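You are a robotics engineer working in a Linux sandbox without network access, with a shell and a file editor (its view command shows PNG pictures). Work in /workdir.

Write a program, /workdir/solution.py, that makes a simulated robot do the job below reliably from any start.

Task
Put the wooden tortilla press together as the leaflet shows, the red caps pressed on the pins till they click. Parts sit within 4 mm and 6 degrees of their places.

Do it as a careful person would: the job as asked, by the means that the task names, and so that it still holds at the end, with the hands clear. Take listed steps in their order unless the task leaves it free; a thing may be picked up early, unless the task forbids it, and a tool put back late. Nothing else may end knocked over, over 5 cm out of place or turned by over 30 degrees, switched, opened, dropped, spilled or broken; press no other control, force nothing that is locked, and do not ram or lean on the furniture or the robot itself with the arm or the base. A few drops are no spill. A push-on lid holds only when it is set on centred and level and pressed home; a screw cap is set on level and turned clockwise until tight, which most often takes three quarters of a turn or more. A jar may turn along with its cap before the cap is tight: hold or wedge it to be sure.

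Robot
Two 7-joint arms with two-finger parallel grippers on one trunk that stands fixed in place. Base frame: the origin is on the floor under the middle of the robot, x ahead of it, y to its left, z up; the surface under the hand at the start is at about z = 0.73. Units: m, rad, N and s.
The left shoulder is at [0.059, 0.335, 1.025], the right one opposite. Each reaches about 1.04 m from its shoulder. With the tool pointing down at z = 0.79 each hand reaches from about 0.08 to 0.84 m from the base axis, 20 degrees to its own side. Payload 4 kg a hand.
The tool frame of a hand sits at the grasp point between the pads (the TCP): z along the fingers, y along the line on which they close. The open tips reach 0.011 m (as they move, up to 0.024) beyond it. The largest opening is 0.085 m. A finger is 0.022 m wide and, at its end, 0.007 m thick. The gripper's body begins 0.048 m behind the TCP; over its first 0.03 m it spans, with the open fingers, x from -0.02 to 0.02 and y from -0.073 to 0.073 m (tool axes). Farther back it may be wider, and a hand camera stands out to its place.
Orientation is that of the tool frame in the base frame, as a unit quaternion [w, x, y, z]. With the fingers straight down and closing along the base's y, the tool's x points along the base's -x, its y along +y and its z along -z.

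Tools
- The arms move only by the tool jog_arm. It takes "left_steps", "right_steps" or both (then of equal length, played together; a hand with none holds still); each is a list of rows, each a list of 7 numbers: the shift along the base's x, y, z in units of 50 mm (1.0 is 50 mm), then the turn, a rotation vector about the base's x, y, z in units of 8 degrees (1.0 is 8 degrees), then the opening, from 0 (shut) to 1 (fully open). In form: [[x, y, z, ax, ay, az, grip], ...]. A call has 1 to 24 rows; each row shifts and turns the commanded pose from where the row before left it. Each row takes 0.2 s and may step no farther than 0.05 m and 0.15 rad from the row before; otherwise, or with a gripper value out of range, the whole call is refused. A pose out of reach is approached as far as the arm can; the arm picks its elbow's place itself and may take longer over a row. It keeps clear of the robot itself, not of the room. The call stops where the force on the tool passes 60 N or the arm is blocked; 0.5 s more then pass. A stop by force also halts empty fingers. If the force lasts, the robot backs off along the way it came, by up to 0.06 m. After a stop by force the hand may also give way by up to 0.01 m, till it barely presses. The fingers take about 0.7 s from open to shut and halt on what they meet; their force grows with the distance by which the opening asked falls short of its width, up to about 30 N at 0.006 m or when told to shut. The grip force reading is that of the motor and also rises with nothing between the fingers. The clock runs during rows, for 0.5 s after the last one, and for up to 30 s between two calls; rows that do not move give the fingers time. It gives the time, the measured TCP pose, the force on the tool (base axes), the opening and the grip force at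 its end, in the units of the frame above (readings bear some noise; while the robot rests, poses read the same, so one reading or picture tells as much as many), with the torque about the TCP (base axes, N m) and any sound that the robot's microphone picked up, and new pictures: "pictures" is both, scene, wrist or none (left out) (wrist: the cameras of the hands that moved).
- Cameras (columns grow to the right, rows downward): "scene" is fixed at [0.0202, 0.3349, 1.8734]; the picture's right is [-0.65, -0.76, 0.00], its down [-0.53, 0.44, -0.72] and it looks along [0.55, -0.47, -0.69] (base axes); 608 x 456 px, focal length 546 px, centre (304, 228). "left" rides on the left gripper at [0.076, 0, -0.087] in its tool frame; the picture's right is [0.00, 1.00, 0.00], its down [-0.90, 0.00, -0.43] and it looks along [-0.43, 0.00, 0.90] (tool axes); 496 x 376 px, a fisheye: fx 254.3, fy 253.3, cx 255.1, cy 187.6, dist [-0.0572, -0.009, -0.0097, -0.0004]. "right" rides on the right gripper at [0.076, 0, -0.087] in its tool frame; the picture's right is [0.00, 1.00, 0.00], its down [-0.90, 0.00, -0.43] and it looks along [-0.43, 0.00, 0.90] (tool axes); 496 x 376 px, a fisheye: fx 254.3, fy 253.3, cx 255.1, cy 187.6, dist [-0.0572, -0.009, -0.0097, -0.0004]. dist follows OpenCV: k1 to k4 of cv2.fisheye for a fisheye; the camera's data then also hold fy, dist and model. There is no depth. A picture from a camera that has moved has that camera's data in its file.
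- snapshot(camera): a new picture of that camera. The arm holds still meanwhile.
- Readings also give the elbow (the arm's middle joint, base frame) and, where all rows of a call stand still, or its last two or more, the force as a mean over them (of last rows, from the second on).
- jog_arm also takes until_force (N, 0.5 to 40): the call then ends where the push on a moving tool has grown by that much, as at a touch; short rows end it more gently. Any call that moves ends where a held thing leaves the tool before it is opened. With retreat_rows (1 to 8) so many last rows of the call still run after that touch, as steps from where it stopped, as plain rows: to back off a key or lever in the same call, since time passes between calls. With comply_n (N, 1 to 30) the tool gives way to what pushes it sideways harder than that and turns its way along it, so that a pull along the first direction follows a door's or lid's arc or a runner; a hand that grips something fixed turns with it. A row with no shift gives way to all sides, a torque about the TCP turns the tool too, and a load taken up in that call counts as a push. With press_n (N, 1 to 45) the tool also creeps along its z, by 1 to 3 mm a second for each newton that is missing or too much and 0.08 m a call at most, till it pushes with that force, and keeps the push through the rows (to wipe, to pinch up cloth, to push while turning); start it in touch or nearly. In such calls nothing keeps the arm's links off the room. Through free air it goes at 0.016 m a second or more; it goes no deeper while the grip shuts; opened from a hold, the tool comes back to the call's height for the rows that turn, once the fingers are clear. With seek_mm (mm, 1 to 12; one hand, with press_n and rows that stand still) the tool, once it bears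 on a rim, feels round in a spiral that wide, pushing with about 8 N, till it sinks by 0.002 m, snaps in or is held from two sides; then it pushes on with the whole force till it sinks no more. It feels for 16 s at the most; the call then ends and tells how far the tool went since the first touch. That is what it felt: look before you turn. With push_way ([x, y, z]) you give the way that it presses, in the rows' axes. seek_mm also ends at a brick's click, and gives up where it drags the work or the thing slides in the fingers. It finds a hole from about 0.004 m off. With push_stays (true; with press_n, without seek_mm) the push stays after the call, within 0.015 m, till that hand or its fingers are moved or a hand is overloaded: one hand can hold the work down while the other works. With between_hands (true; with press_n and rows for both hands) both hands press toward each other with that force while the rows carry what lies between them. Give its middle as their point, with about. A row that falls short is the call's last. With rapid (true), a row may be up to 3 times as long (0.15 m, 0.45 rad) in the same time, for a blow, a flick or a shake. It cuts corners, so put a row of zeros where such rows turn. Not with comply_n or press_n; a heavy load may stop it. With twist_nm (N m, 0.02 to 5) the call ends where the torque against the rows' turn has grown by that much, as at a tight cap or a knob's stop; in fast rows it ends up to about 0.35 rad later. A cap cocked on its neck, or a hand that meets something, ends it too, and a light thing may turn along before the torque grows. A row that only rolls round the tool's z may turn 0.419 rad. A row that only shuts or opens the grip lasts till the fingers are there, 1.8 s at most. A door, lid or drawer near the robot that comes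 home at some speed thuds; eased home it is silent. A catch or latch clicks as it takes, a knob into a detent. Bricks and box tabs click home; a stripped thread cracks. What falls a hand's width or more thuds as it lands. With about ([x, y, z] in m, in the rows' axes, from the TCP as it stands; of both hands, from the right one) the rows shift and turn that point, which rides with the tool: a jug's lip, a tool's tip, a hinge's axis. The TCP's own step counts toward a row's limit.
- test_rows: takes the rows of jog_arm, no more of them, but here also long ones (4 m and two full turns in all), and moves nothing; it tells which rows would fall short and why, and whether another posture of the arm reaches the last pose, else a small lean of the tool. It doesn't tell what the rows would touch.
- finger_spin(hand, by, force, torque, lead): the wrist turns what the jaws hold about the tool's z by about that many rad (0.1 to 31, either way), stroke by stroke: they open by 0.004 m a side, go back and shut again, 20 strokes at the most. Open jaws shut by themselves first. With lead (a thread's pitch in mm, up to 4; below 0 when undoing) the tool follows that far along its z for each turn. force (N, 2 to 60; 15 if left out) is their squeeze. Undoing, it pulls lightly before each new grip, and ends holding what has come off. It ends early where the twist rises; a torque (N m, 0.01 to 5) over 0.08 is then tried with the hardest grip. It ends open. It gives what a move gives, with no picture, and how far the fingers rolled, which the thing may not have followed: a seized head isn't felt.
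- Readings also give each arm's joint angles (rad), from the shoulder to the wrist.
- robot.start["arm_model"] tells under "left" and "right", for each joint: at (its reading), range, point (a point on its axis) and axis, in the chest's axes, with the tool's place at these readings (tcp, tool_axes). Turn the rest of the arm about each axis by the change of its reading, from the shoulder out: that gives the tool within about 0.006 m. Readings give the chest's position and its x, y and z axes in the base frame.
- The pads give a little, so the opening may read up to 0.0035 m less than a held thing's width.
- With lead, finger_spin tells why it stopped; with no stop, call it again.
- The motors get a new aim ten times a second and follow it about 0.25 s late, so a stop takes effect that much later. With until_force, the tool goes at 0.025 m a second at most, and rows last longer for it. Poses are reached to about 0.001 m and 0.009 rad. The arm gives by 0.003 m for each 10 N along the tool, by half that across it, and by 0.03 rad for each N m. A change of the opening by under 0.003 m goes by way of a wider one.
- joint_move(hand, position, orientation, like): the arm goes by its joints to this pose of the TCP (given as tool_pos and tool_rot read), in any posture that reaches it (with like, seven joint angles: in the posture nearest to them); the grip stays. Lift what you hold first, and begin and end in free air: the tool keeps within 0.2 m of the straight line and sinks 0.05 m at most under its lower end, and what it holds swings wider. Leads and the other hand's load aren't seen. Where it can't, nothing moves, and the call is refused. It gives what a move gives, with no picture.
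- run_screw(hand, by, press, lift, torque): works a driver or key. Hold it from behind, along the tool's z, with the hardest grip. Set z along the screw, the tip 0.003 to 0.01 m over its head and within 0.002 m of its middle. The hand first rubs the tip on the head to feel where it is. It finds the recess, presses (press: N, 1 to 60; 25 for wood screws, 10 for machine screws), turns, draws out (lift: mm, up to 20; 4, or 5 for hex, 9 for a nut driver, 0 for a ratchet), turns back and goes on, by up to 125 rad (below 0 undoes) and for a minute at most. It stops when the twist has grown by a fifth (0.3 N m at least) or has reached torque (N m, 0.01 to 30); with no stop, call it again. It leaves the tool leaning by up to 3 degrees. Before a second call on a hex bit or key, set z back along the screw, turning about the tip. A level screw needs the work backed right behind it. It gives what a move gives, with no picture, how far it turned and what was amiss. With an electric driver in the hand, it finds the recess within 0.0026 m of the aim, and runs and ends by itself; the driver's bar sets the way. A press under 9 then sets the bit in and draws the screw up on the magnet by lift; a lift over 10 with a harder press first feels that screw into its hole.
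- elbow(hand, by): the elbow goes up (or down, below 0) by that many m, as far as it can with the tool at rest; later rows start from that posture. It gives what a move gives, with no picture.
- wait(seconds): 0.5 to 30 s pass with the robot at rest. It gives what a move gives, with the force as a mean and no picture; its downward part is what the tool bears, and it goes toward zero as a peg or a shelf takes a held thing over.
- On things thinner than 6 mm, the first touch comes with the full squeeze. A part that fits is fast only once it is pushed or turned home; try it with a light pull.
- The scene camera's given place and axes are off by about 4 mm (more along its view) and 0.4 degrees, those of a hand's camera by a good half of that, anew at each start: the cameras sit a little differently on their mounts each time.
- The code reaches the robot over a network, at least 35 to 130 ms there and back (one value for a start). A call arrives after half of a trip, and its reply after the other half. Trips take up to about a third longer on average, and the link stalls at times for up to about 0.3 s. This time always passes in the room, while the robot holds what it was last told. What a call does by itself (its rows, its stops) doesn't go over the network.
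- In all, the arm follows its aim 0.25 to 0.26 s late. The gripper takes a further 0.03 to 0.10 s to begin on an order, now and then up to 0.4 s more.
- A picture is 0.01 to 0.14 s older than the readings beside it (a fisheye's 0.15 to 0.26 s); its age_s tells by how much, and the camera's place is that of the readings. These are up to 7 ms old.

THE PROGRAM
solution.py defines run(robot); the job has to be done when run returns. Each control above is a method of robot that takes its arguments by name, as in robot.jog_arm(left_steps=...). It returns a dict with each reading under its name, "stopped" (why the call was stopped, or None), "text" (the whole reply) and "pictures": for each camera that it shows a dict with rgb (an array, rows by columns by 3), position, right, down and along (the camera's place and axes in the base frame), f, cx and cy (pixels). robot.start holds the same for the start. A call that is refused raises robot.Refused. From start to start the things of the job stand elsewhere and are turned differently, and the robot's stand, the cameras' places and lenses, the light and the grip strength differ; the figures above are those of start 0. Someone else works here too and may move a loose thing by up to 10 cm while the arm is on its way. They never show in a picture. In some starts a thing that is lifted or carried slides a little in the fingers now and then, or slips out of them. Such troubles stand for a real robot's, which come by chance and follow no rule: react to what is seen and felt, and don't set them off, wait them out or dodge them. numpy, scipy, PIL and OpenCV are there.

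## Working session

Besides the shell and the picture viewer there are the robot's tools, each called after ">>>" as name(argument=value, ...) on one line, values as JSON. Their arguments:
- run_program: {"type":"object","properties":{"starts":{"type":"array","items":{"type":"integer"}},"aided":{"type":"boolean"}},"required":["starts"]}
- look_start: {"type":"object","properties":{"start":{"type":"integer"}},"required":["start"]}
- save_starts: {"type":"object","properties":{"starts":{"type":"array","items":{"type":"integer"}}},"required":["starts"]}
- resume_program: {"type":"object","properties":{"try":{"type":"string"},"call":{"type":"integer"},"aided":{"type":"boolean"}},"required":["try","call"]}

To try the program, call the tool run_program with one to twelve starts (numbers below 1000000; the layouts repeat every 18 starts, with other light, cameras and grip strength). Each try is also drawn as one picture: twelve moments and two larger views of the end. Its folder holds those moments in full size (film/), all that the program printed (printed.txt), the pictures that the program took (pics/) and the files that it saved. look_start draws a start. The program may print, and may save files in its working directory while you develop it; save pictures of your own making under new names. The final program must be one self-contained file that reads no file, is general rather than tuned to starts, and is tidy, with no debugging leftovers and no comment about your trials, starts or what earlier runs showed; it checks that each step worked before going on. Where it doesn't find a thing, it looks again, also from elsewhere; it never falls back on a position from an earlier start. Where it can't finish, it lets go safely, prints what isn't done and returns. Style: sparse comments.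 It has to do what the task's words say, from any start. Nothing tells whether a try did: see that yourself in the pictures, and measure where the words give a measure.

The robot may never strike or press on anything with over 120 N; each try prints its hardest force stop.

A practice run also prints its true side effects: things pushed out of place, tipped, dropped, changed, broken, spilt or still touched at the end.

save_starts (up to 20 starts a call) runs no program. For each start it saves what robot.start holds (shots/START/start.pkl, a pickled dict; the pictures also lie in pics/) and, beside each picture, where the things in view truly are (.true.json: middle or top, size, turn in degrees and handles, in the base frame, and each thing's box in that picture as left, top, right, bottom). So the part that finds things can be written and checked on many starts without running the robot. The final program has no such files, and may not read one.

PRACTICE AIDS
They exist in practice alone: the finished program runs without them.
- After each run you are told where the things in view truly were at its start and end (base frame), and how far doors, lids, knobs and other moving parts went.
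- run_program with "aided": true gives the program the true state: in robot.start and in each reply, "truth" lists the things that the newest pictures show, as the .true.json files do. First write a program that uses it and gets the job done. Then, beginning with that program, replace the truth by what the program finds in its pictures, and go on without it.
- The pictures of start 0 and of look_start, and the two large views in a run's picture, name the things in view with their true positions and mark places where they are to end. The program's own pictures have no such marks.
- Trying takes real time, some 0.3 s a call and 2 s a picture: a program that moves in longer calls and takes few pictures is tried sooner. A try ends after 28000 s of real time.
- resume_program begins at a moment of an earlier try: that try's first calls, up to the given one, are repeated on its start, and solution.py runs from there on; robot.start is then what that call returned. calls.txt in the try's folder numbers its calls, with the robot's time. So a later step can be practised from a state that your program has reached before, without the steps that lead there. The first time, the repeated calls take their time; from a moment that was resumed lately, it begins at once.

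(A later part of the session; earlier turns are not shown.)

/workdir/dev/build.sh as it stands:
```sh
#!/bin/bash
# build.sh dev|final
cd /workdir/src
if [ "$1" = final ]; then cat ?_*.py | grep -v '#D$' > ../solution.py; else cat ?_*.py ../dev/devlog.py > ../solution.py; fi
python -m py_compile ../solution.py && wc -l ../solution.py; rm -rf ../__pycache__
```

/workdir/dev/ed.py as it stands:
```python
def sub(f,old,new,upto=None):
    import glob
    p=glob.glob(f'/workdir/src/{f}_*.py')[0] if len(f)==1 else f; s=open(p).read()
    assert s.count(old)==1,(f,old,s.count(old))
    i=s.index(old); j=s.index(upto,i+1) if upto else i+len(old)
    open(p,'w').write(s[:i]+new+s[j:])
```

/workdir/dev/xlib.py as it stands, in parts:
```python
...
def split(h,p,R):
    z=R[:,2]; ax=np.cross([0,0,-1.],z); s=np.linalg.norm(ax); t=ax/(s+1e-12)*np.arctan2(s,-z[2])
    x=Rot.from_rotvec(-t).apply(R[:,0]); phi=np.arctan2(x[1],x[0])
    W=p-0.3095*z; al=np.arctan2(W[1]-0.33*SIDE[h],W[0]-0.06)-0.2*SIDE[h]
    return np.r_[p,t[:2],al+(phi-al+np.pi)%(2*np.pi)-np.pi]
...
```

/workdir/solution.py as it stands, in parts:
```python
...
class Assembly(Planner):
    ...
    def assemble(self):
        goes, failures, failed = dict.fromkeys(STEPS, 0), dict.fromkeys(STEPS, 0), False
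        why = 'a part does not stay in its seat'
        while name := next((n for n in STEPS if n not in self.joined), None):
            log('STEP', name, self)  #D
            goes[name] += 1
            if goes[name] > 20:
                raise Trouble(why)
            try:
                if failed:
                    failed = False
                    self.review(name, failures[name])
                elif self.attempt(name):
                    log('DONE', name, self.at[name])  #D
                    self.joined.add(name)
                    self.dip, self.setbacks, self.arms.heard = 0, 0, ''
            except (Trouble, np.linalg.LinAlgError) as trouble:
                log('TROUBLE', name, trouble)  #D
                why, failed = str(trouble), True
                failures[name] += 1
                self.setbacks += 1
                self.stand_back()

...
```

View /workdir/runs/033_start307/film.png

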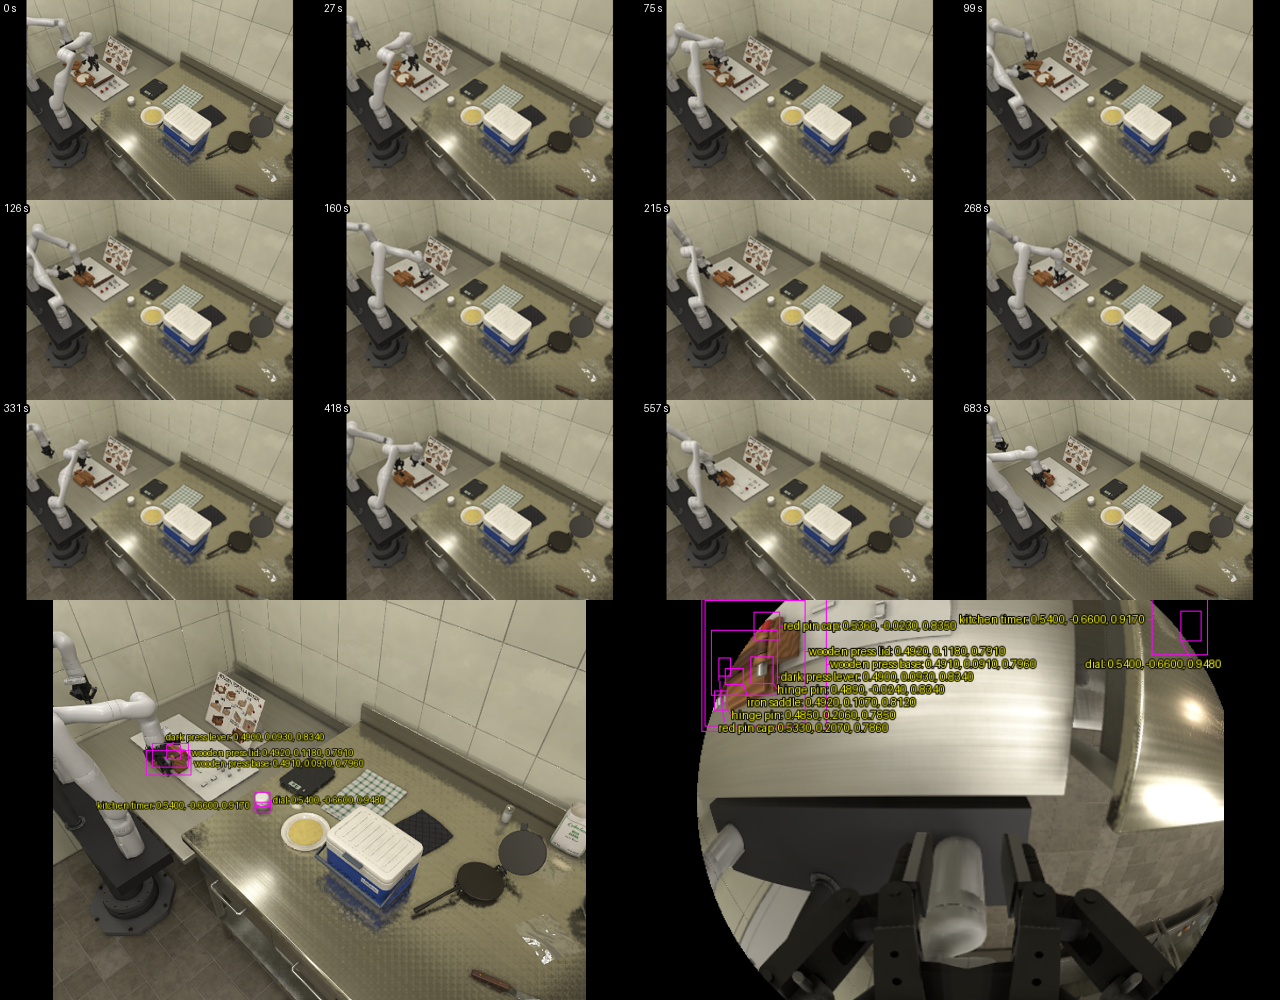

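```bash
cd /workdir; cat > /tmp/e.py <<'EOF'
exec(open('/workdir/dev/ed.py').read())
sub('f', """                why, failed = str(trouble), True
""", """                print(f'Setback with {name}: {trouble}.')
                why, failed = str(trouble), True
""")
EOF
python /tmp/e.py; bash dev/build.sh final; cp solution.py dev/old/final_034.py; tail -30 solution.py
```

```text
1774 ../solution.py
                if abs(off) < 4:
                    return
                self.push_lid(off)
            self.setbacks += 1
        raise Trouble('the lid was not seen to be in line')

    def finish(self):
        self.stand_back()
        with suppress(Trouble):
            if self.held:
                self.lay_down()
        with suppress(Trouble):
            if self.held:
                height = apply(self.at[self.held], model_of(self.held).skin)[:, 2].min() - self.floor
                self.arms.creep(self.holder, shift(-(height + 14) * Z) @ self.arms.aim[self.holder], 4, pace=2)
                self.let_go(self.holder, self.arms.width(self.holder) + 10)
        for hand in SIDE:
            with suppress(Trouble):
                self.park(hand)


def run(robot):
    job = Assembly(robot)
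    try:
        job.survey()
        job.assemble()
        job.square_lid()
    except Trouble as why:
        print(f'Not done: {why}. Still to fit: {", ".join(n for n in STEPS if n not in job.joined) or "nothing"}.')
    job.finish()
```

>>> run_program(starts=[318,319,320,321,322,323,1008,1010,1012,1014,1016,1018])

```text
start 318: the program ran to its end; ended at 697 s after 337 calls; force stops 0; side effects: none; picture: runs/034_start318/film.png
truly, at the start (base frame, m): wooden press base middle [0.607, 0.064, 0.797], turned -90.0 degrees; wooden press lid middle [0.521, 0.359, 0.765], turned 60.0 degrees; iron saddle middle [0.701, 0.181, 0.752], turned -98.0 degrees; dark press lever middle [0.61, -0.081, 0.762], turned -90.0 degrees; hinge pin middle [0.693, -0.197, 0.762], turned -5.0 degrees; hinge pin middle [0.633, -0.198, 0.762], turned -5.0 degrees; red pin cap middle [0.563, -0.196, 0.762], turned 0.0 degrees; red pin cap middle [0.503, -0.196, 0.762], turned 0.0 degrees; white prep board middle [0.607, 0.064, 0.746], turned -90.0 degrees; dial middle [0.54, -0.61, 0.948], turned to 0.0 degrees (shut 0.0, open 355.0); kitchen timer middle [0.54, -0.61, 0.917], turned -100.0 degrees
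truly, at the end (base frame, m): wooden press base middle [0.607, 0.064, 0.797], turned -90.0 degrees; wooden press lid middle [0.633, 0.063, 0.793], turned -90.0 degrees; iron saddle middle [0.622, 0.063, 0.814], turned 90.0 degrees; dark press lever middle [0.609, 0.064, 0.836], turned -89.0 degrees; hinge pin middle [0.722, 0.069, 0.787], turned -1.0 degrees; hinge pin middle [0.492, 0.068, 0.836], turned 0.0 degrees; red pin cap middle [0.492, 0.02, 0.836], turned 0.0 degrees; dial middle [0.54, -0.61, 0.948], turned to 0.0 degrees (shut 0.0, open 355.0); kitchen timer middle [0.54, -0.61, 0.917], turned -100.0 degrees
truly, parts that move: dial turns from 0 (shut) to 355 (open) degrees: 0 at the start, 0 to 0 on the way, 0 at the end

start 319: the program ran to its end; ended at 654 s after 334 calls; force stops 0; side effects: none; picture: runs/034_start319/film.png
truly, at the start (base frame, m): wooden press base middle [0.605, 0.049, 0.797], turned -89.0 degrees; wooden press lid middle [0.594, 0.392, 0.765], turned -25.0 degrees; iron saddle middle [0.471, 0.188, 0.752], turned 140.0 degrees; dark press lever middle [0.608, -0.096, 0.762], turned -89.0 degrees; hinge pin middle [0.693, -0.212, 0.762], turned -5.0 degrees; hinge pin middle [0.633, -0.213, 0.762], turned -5.0 degrees; red pin cap middle [0.562, -0.212, 0.762], turned 1.0 degrees; red pin cap middle [0.502, -0.212, 0.762], turned 1.0 degrees; dial middle [0.54, -0.66, 0.948], turned to 0.0 degrees (shut 0.0, open 355.0); white prep board middle [0.605, 0.049, 0.746], turned -89.0 degrees; kitchen timer middle [0.54, -0.66, 0.917], turned -100.0 degrees
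truly, at the end (base frame, m): wooden press base middle [0.605, 0.049, 0.797], turned -89.0 degrees; wooden press lid middle [0.632, 0.048, 0.793], turned -89.0 degrees; iron saddle middle [0.62, 0.048, 0.814], turned 91.0 degrees; dark press lever middle [0.606, 0.048, 0.836], turned -89.0 degrees; hinge pin middle [0.72, 0.054, 0.787], turned 1.0 degrees; hinge pin middle [0.49, 0.051, 0.836], turned -179.0 degrees; red pin cap middle [0.49, 0.004, 0.836], turned 1.0 degrees; dial middle [0.54, -0.66, 0.948], turned to 0.0 degrees (shut 0.0, open 355.0); kitchen timer middle [0.54, -0.66, 0.917], turned -100.0 degrees
truly, parts that move: dial turns from 0 (shut) to 355 (open) degrees: 0 at the start, 0 to 0 on the way, 0 at the end

start 320: the program ran to its end; ended at 758 s after 356 calls; force stops 0; side effects: none; picture: runs/034_start320/film.png
truly, at the start (base frame, m): wooden press base middle [0.549, 0.125, 0.797], turned 99.0 degrees; wooden press lid middle [0.556, 0.457, 0.765], turned 93.0 degrees; iron saddle middle [0.48, 0.297, 0.752], turned 48.0 degrees; dark press lever middle [0.574, -0.027, 0.756], turned -90.0 degrees; hinge pin middle [0.701, -0.103, 0.762], turned -5.0 degrees; hinge pin middle [0.641, -0.103, 0.762], turned -5.0 degrees; red pin cap middle [0.57, -0.101, 0.762], turned 0.0 degrees; red pin cap middle [0.51, -0.101, 0.762], turned 0.0 degrees; white prep board middle [0.617, 0.159, 0.746], turned -90.0 degrees; dial middle [0.54, -0.51, 0.948], turned to 0.0 degrees (shut 0.0, open 355.0)
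truly, at the end (base frame, m): wooden press base middle [0.549, 0.125, 0.797], turned 99.0 degrees; wooden press lid middle [0.523, 0.121, 0.793], turned 99.0 degrees; iron saddle middle [0.535, 0.123, 0.814], turned 99.0 degrees; dark press lever middle [0.548, 0.124, 0.836], turned 100.0 degrees; hinge pin middle [0.663, 0.14, 0.836], turned 9.0 degrees; hinge pin middle [0.436, 0.102, 0.787], turned -171.0 degrees; red pin cap middle [0.656, 0.187, 0.836], turned -171.0 degrees; red pin cap middle [0.428, 0.149, 0.787], turned -171.0 degrees; dial middle [0.54, -0.51, 0.948], turned to 0.0 degrees (shut 0.0, open 355.0); kitchen timer middle [0.54, -0.51, 0.917], turned -100.0 degrees
truly, parts that move: dial turns from 0 (shut) to 355 (open) degrees: 0 at the start, 0 to 0 on the way, 0 at the end

start 321: the program ran to its end; ended at 635 s after 316 calls; force stops 0; side effects: none; picture: runs/034_start321/film.png
truly, at the start (base frame, m): wooden press base middle [0.664, 0.127, 0.797], turned -91.0 degrees; wooden press lid middle [0.605, 0.42, 0.765], turned 104.0 degrees; iron saddle middle [0.671, 0.276, 0.752], turned -80.0 degrees; dark press lever middle [0.698, -0.022, 0.762], turned -93.0 degrees; hinge pin middle [0.746, -0.136, 0.762], turned -6.0 degrees; hinge pin middle [0.686, -0.135, 0.762], turned -6.0 degrees; red pin cap middle [0.615, -0.132, 0.762], turned -1.0 degrees; red pin cap middle [0.555, -0.132, 0.762], turned -1.0 degrees; white prep board middle [0.664, 0.127, 0.746], turned -91.0 degrees
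truly, at the end (base frame, m): wooden press base middle [0.664, 0.127, 0.797], turned -91.0 degrees; wooden press lid middle [0.692, 0.127, 0.793], turned -91.0 degrees; iron saddle middle [0.68, 0.127, 0.814], turned -91.0 degrees; dark press lever middle [0.666, 0.127, 0.836], turned -90.0 degrees; hinge pin middle [0.779, 0.129, 0.787], turned -179.0 degrees; hinge pin middle [0.549, 0.132, 0.836], turned -3.0 degrees; red pin cap middle [0.779, 0.082, 0.787], turned -1.0 degrees; red pin cap middle [0.549, 0.085, 0.836], turned -2.0 degrees; dial middle [0.59, -0.56, 0.948], turned to 0.0 degrees (shut 0.0, open 355.0); kitchen timer middle [0.59, -0.56, 0.917], turned -100.0 degrees
truly, parts that move: dial turns from 0 (shut) to 355 (open) degrees: 0 at the start, 0 to 0 on the way, 0 at the end

start 322: the program ran to its end; ended at 675 s after 341 calls; force stops 0; side effects: none; picture: runs/034_start322/film.png
truly, at the start (base frame, m): wooden press base middle [0.664, 0.022, 0.797], turned -91.0 degrees; wooden press lid middle [0.621, 0.34, 0.765], turned -148.0 degrees; iron saddle middle [0.53, 0.169, 0.752], turned -173.0 degrees; dark press lever middle [0.494, -0.151, 0.754], turned 70.0 degrees; hinge pin middle [0.743, -0.242, 0.762], turned -7.0 degrees; hinge pin middle [0.683, -0.241, 0.762], turned -7.0 degrees; red pin cap middle [0.613, -0.237, 0.762], turned -1.0 degrees; red pin cap middle [0.553, -0.236, 0.762], turned -1.0 degrees; white prep board middle [0.664, 0.022, 0.746], turned -91.0 degrees
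truly, at the end (base frame, m): wooden press base middle [0.664, 0.022, 0.797], turned -91.0 degrees; wooden press lid middle [0.691, 0.021, 0.793], turned -91.0 degrees; iron saddle middle [0.68, 0.021, 0.814], turned 88.0 degrees; dark press lever middle [0.666, 0.021, 0.836], turned -91.0 degrees; hinge pin middle [0.549, 0.028, 0.836], turned 179.0 degrees; hinge pin middle [0.779, 0.023, 0.787], turned -1.0 degrees; red pin cap middle [0.548, -0.019, 0.836], turned -1.0 degrees
truly, parts that move: dial turns from 0 (shut) to 355 (open) degrees: 0 at the start, 0 to 0 on the way, 0 at the end

start 323: the program ran to its end; ended at 707 s after 337 calls; force stops 0; side effects: none; picture: runs/034_start323/film.png
truly, at the start (base frame, m): wooden press base middle [0.601, 0.075, 0.797], turned -93.0 degrees; wooden press lid middle [0.511, 0.32, 0.765], turned -18.0 degrees; iron saddle middle [0.67, 0.198, 0.752], turned -60.0 degrees; dark press lever middle [0.596, -0.07, 0.762], turned -93.0 degrees; hinge pin middle [0.673, -0.191, 0.762], turned -8.0 degrees; hinge pin middle [0.613, -0.188, 0.762], turned -8.0 degrees; red pin cap middle [0.542, -0.182, 0.762], turned -3.0 degrees; red pin cap middle [0.482, -0.179, 0.762], turned -3.0 degrees; white prep board middle [0.601, 0.075, 0.746], turned -93.0 degrees
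truly, at the end (base frame, m): wooden press base middle [0.601, 0.075, 0.797], turned -93.0 degrees; wooden press lid middle [0.628, 0.073, 0.793], turned -93.0 degrees; iron saddle middle [0.617, 0.074, 0.814], turned -93.0 degrees; dark press lever middle [0.603, 0.074, 0.836], turned -93.0 degrees; hinge pin middle [0.716, 0.073, 0.787], turned -3.0 degrees; hinge pin middle [0.487, 0.085, 0.836], turned 177.0 degrees; red pin cap middle [0.714, 0.026, 0.787], turned -3.0 degrees; red pin cap middle [0.484, 0.037, 0.836], turned -3.0 degrees; dial middle [0.54, -0.61, 0.948], turned to 0.0 degrees (shut 0.0, open 355.0); kitchen timer middle [0.54, -0.61, 0.917], turned -100.0 degrees
truly, parts that move: dial turns from 0 (shut) to 355 (open) degrees: 0 at the start, 0 to 0 on the way, 0 at the end
Setback with lid: it slipped out of the fingers.

start 1008: the program ran to its end; ended at 679 s after 338 calls; force stops 0; side effects: none; picture: runs/034_start1008/film.png
truly, at the start (base frame, m): wooden press base middle [0.666, -0.024, 0.797], turned -81.0 degrees; wooden press lid middle [0.753, 0.265, 0.765], turned -121.0 degrees; iron saddle middle [0.69, 0.115, 0.752], turned -90.0 degrees; dark press lever middle [0.722, -0.17, 0.762], turned -90.0 degrees; hinge pin middle [0.805, -0.287, 0.762], turned -5.0 degrees; hinge pin middle [0.745, -0.287, 0.762], turned -5.0 degrees; red pin cap middle [0.674, -0.285, 0.762], turned 0.0 degrees; red pin cap middle [0.614, -0.285, 0.762], turned 0.0 degrees; white prep board middle [0.72, -0.025, 0.746], turned -90.0 degrees
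truly, at the end (base frame, m): wooden press base middle [0.666, -0.024, 0.797], turned -81.0 degrees; wooden press lid middle [0.692, -0.019, 0.793], turned -81.0 degrees; iron saddle middle [0.679, -0.022, 0.814], turned -81.0 degrees; dark press lever middle [0.667, -0.024, 0.836], turned -81.0 degrees; hinge pin middle [0.779, -0.002, 0.787], turned 9.0 degrees; hinge pin middle [0.552, -0.038, 0.836], turned -170.0 degrees; red pin cap middle [0.559, -0.085, 0.836], turned 9.0 degrees
truly, parts that move: dial turns from 0 (shut) to 355 (open) degrees: 0 at the start, 0 to 0 on the way, 0 at the end
Setback with lever: the lever has slid too far in the fingers.

start 1010: the program ran to its end; ended at 655 s after 309 calls; force stops 0; side effects: none; picture: runs/034_start1010/film.png
truly, at the start (base frame, m): wooden press base middle [0.61, 0.128, 0.797], turned -90.0 degrees; wooden press lid middle [0.658, 0.474, 0.765], turned -14.0 degrees; iron saddle middle [0.639, 0.27, 0.752], turned 16.0 degrees; dark press lever middle [0.558, 0.0, 0.762], turned -88.0 degrees; hinge pin middle [0.697, -0.133, 0.762], turned -5.0 degrees; hinge pin middle [0.637, -0.134, 0.762], turned -5.0 degrees; red pin cap middle [0.566, -0.132, 0.762], turned 0.0 degrees; red pin cap middle [0.506, -0.132, 0.762], turned 0.0 degrees; white prep board middle [0.61, 0.128, 0.746], turned -90.0 degrees; dial middle [0.54, -0.51, 0.948], turned to 0.0 degrees (shut 0.0, open 355.0); kitchen timer middle [0.54, -0.51, 0.917], turned -100.0 degrees
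truly, at the end (base frame, m): wooden press base middle [0.61, 0.128, 0.797], turned -90.0 degrees; wooden press lid middle [0.638, 0.129, 0.793], turned -90.0 degrees; iron saddle middle [0.626, 0.129, 0.814], turned 90.0 degrees; dark press lever middle [0.612, 0.129, 0.836], turned -90.0 degrees; hinge pin middle [0.725, 0.133, 0.787], turned -178.0 degrees; hinge pin middle [0.495, 0.132, 0.836], turned -180.0 degrees; red pin cap middle [0.726, 0.085, 0.787], turned 0.0 degrees; red pin cap middle [0.495, 0.084, 0.836], turned 0.0 degrees; dial middle [0.54, -0.51, 0.948], turned to 0.0 degrees (shut 0.0, open 355.0); kitchen timer middle [0.54, -0.51, 0.917], turned -100.0 degrees
truly, parts that move: dial turns from 0 (shut) to 355 (open) degrees: 0 at the start, 0 to 0 on the way, 0 at the end

start 1012: the program ran to its end; ended at 835 s after 416 calls; force stops 0; side effects: none; picture: runs/034_start1012/film.png
truly, at the start (base frame, m): wooden press base middle [0.543, 0.12, 0.797], turned -90.0 degrees; wooden press lid middle [0.627, 0.458, 0.765], turned 103.0 degrees; iron saddle middle [0.738, 0.25, 0.752], turned 162.0 degrees; dark press lever middle [0.499, -0.032, 0.757], turned -106.0 degrees; hinge pin middle [0.702, -0.163, 0.762], turned -10.0 degrees; hinge pin middle [0.642, -0.158, 0.762], turned -10.0 degrees; red pin cap middle [0.572, -0.15, 0.762], turned -5.0 degrees; red pin cap middle [0.512, -0.144, 0.762], turned -5.0 degrees; white prep board middle [0.64, 0.106, 0.746], turned -95.0 degrees; dial middle [0.59, -0.51, 0.948], turned to 0.0 degrees (shut 0.0, open 355.0); kitchen timer middle [0.59, -0.51, 0.917], turned -100.0 degrees
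truly, at the end (base frame, m): wooden press base middle [0.541, 0.12, 0.797], turned -90.0 degrees; wooden press lid middle [0.568, 0.119, 0.793], turned -90.0 degrees; iron saddle middle [0.557, 0.12, 0.814], turned -90.0 degrees; dark press lever middle [0.543, 0.119, 0.836], turned -90.0 degrees; hinge pin middle [0.426, 0.124, 0.836], turned 180.0 degrees; hinge pin middle [0.657, 0.124, 0.787], turned 0.0 degrees; red pin cap middle [0.426, 0.077, 0.836], turned 180.0 degrees; dial middle [0.59, -0.51, 0.948], turned to 0.0 degrees (shut 0.0, open 355.0); kitchen timer middle [0.59, -0.51, 0.917], turned -100.0 degrees
truly, parts that move: dial turns from 0 (shut) to 355 (open) degrees: 0 at the start, 0 to 0 on the way, 0 at the end
Setback with saddle: the fingers missed the part.
Setback with lever: it slipped out of the fingers.

start 1014: the program ran to its end; ended at 690 s after 333 calls; force stops 0; side effects: none; picture: runs/034_start1014/film.png
truly, at the start (base frame, m): wooden press base middle [0.653, 0.024, 0.797], turned -91.0 degrees; wooden press lid middle [0.652, 0.384, 0.765], turned 92.0 degrees; iron saddle middle [0.564, 0.171, 0.752], turned -57.0 degrees; dark press lever middle [0.652, -0.121, 0.762], turned -91.0 degrees; hinge pin middle [0.733, -0.24, 0.762], turned -7.0 degrees; hinge pin middle [0.673, -0.238, 0.762], turned -7.0 degrees; red pin cap middle [0.602, -0.235, 0.762], turned -1.0 degrees; red pin cap middle [0.542, -0.234, 0.762], turned -1.0 degrees; white prep board middle [0.653, 0.024, 0.746], turned -91.0 degrees
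truly, at the end (base frame, m): wooden press base middle [0.653, 0.024, 0.797], turned -91.0 degrees; wooden press lid middle [0.681, 0.023, 0.793], turned -91.0 degrees; iron saddle middle [0.669, 0.024, 0.814], turned -91.0 degrees; dark press lever middle [0.655, 0.024, 0.836], turned -91.0 degrees; hinge pin middle [0.769, 0.026, 0.787], turned -1.0 degrees; hinge pin middle [0.539, 0.03, 0.836], turned -1.0 degrees; red pin cap middle [0.768, -0.022, 0.787], turned -1.0 degrees; red pin cap middle [0.538, -0.017, 0.836], turned -1.0 degrees; dial middle [0.59, -0.61, 0.948], turned to 0.0 degrees (shut 0.0, open 355.0); kitchen timer middle [0.59, -0.61, 0.917], turned -100.0 degrees
truly, parts that move: dial turns from 0 (shut) to 355 (open) degrees: 0 at the start, 0 to 0 on the way, 0 at the end; kitchen scale tare button slides from 0 (shut) to 2 (open) mm: -0 at the start, -0 to -0 on the way, -0 at the end

start 1016: the program ran to its end; ended at 733 s after 371 calls; force stops 0; side effects: none; picture: runs/034_start1016/film.png
truly, at the start (base frame, m): wooden press base middle [0.705, -0.032, 0.797], turned -91.0 degrees; wooden press lid middle [0.728, 0.298, 0.765], turned 144.0 degrees; iron saddle middle [0.7, 0.113, 0.752], turned 142.0 degrees; dark press lever middle [0.703, -0.177, 0.762], turned -91.0 degrees; hinge pin middle [0.783, -0.296, 0.762], turned -7.0 degrees; hinge pin middle [0.724, -0.294, 0.762], turned -7.0 degrees; red pin cap middle [0.653, -0.29, 0.762], turned -1.0 degrees; red pin cap middle [0.593, -0.289, 0.762], turned -1.0 degrees
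truly, at the end (base frame, m): wooden press base middle [0.705, -0.032, 0.797], turned -91.0 degrees; wooden press lid middle [0.732, -0.033, 0.793], turned -91.0 degrees; iron saddle middle [0.721, -0.033, 0.814], turned 89.0 degrees; dark press lever middle [0.707, -0.032, 0.836], turned -91.0 degrees; hinge pin middle [0.59, -0.025, 0.836], turned 179.0 degrees; hinge pin middle [0.82, -0.031, 0.787], turned -1.0 degrees; red pin cap middle [0.819, -0.078, 0.787], turned -1.0 degrees; red pin cap middle [0.589, -0.073, 0.836], turned -1.0 degrees
truly, parts that move: dial turns from 0 (shut) to 355 (open) degrees: 0 at the start, 0 to 0 on the way, 0 at the end
Setback with lid: the lid is not where it was.

start 1018: the program ran to its end; ended at 882 s after 434 calls; force stops 0; side effects: none; picture: runs/034_start1018/film.png
truly, at the start (base frame, m): wooden press base middle [0.657, 0.178, 0.797], turned -92.0 degrees; wooden press lid middle [0.588, 0.5, 0.765], turned -171.0 degrees; iron saddle middle [0.54, 0.31, 0.752], turned 37.0 degrees; dark press lever middle [0.655, 0.033, 0.762], turned -92.0 degrees; hinge pin middle [0.735, -0.086, 0.762], turned -7.0 degrees; hinge pin middle [0.675, -0.084, 0.762], turned -7.0 degrees; red pin cap middle [0.604, -0.08, 0.762], turned -2.0 degrees; red pin cap middle [0.544, -0.079, 0.762], turned -2.0 degrees; white prep board middle [0.657, 0.178, 0.746], turned -92.0 degrees
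truly, at the end (base frame, m): wooden press base middle [0.657, 0.178, 0.797], turned -92.0 degrees; wooden press lid middle [0.684, 0.177, 0.793], turned -92.0 degrees; iron saddle middle [0.673, 0.178, 0.814], turned 88.0 degrees; dark press lever middle [0.659, 0.178, 0.836], turned -91.0 degrees; hinge pin middle [0.772, 0.179, 0.787], turned 178.0 degrees; hinge pin middle [0.542, 0.185, 0.836], turned 178.0 degrees; red pin cap middle [0.771, 0.131, 0.787], turned -2.0 degrees; dial middle [0.59, -0.51, 0.948], turned to 0.0 degrees (shut 0.0, open 355.0); kitchen timer middle [0.59, -0.51, 0.917], turned -100.0 degrees
truly, parts that move: dial turns from 0 (shut) to 355 (open) degrees: 0 at the start, 0 to 0 on the way, 0 at the end
Setback with lever: it slipped out of the fingers.
Setback with lever: it slipped out of the fingers.
```

```bash
cd /workdir; cmp solution.py dev/old/final_034.py && echo same; cat runs/034_start*/printed.txt | sort | uniq -c; ls runs/034_start318; ls runs/034_start318/pics | tail -6; ls runs/034_start318/film; cat runs/034_start318/pics/$(ls runs/034_start318/pics | grep json | tail -1)
```

```text
same
      3 Setback with lever: it slipped out of the fingers.
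      1 Setback with lever: the lever has slid too far in the fingers.
      1 Setback with lid: it slipped out of the fingers.
      1 Setback with lid: the lid is not where it was.
      1 Setback with saddle: the fingers missed the part.
calls.txt
film
film.png
pics
printed.txt
solution.py
364_right.json
364_right.png
374_right.json
374_right.png
376_left.json
376_left.png
00_0s.png
01_32s.png
02_66s.png
03_101s.png
04_131s.png
05_170s.png
06_225s.png
07_284s.png
08_356s.png
09_441s.png
10_583s.png
11_697s.png
{"position": [0.593, 0.1769, 1.0183], "right": [0.8283, -0.4733, 0.2997], "down": [-0.5597, -0.6747, 0.4812], "along": [-0.0256, -0.5664, -0.8237], "f": 254.3, "cx": 255.1, "cy": 187.6, "fy": 253.3, "dist": [-0.0572, -0.009, -0.0097, -0.0004], "model": "fisheye", "age_s": 0.189}
```

```bash
cd /workdir; cat > dev/ends.py <<'EOF'
import sys, glob, cv2, numpy as np
run, starts = sys.argv[1], sys.argv[2:]
tiles = []
for s in starts:
    ps = sorted(glob.glob(f'/workdir/runs/{run}_start{s}/pics/*.png'))[-2:]
    for p in ps:
        im = cv2.imread(p)[30:330, 60:450]
        cv2.putText(im, f'{s} {p.split("/")[-1][:-4]}', (4, 16), 0, 0.55, (0, 255, 255), 2)
        tiles.append(im)
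while len(tiles) % 4: tiles.append(np.zeros_like(tiles[0]))
cv2.imwrite('/tmp/ends.png', np.vstack([np.hstack(tiles[i:i + 4]) for i in range(0, len(tiles), 4)]))
EOF
python dev/ends.py 034 318 319 322 1008 1012 1018
```

```text
(no output)
```

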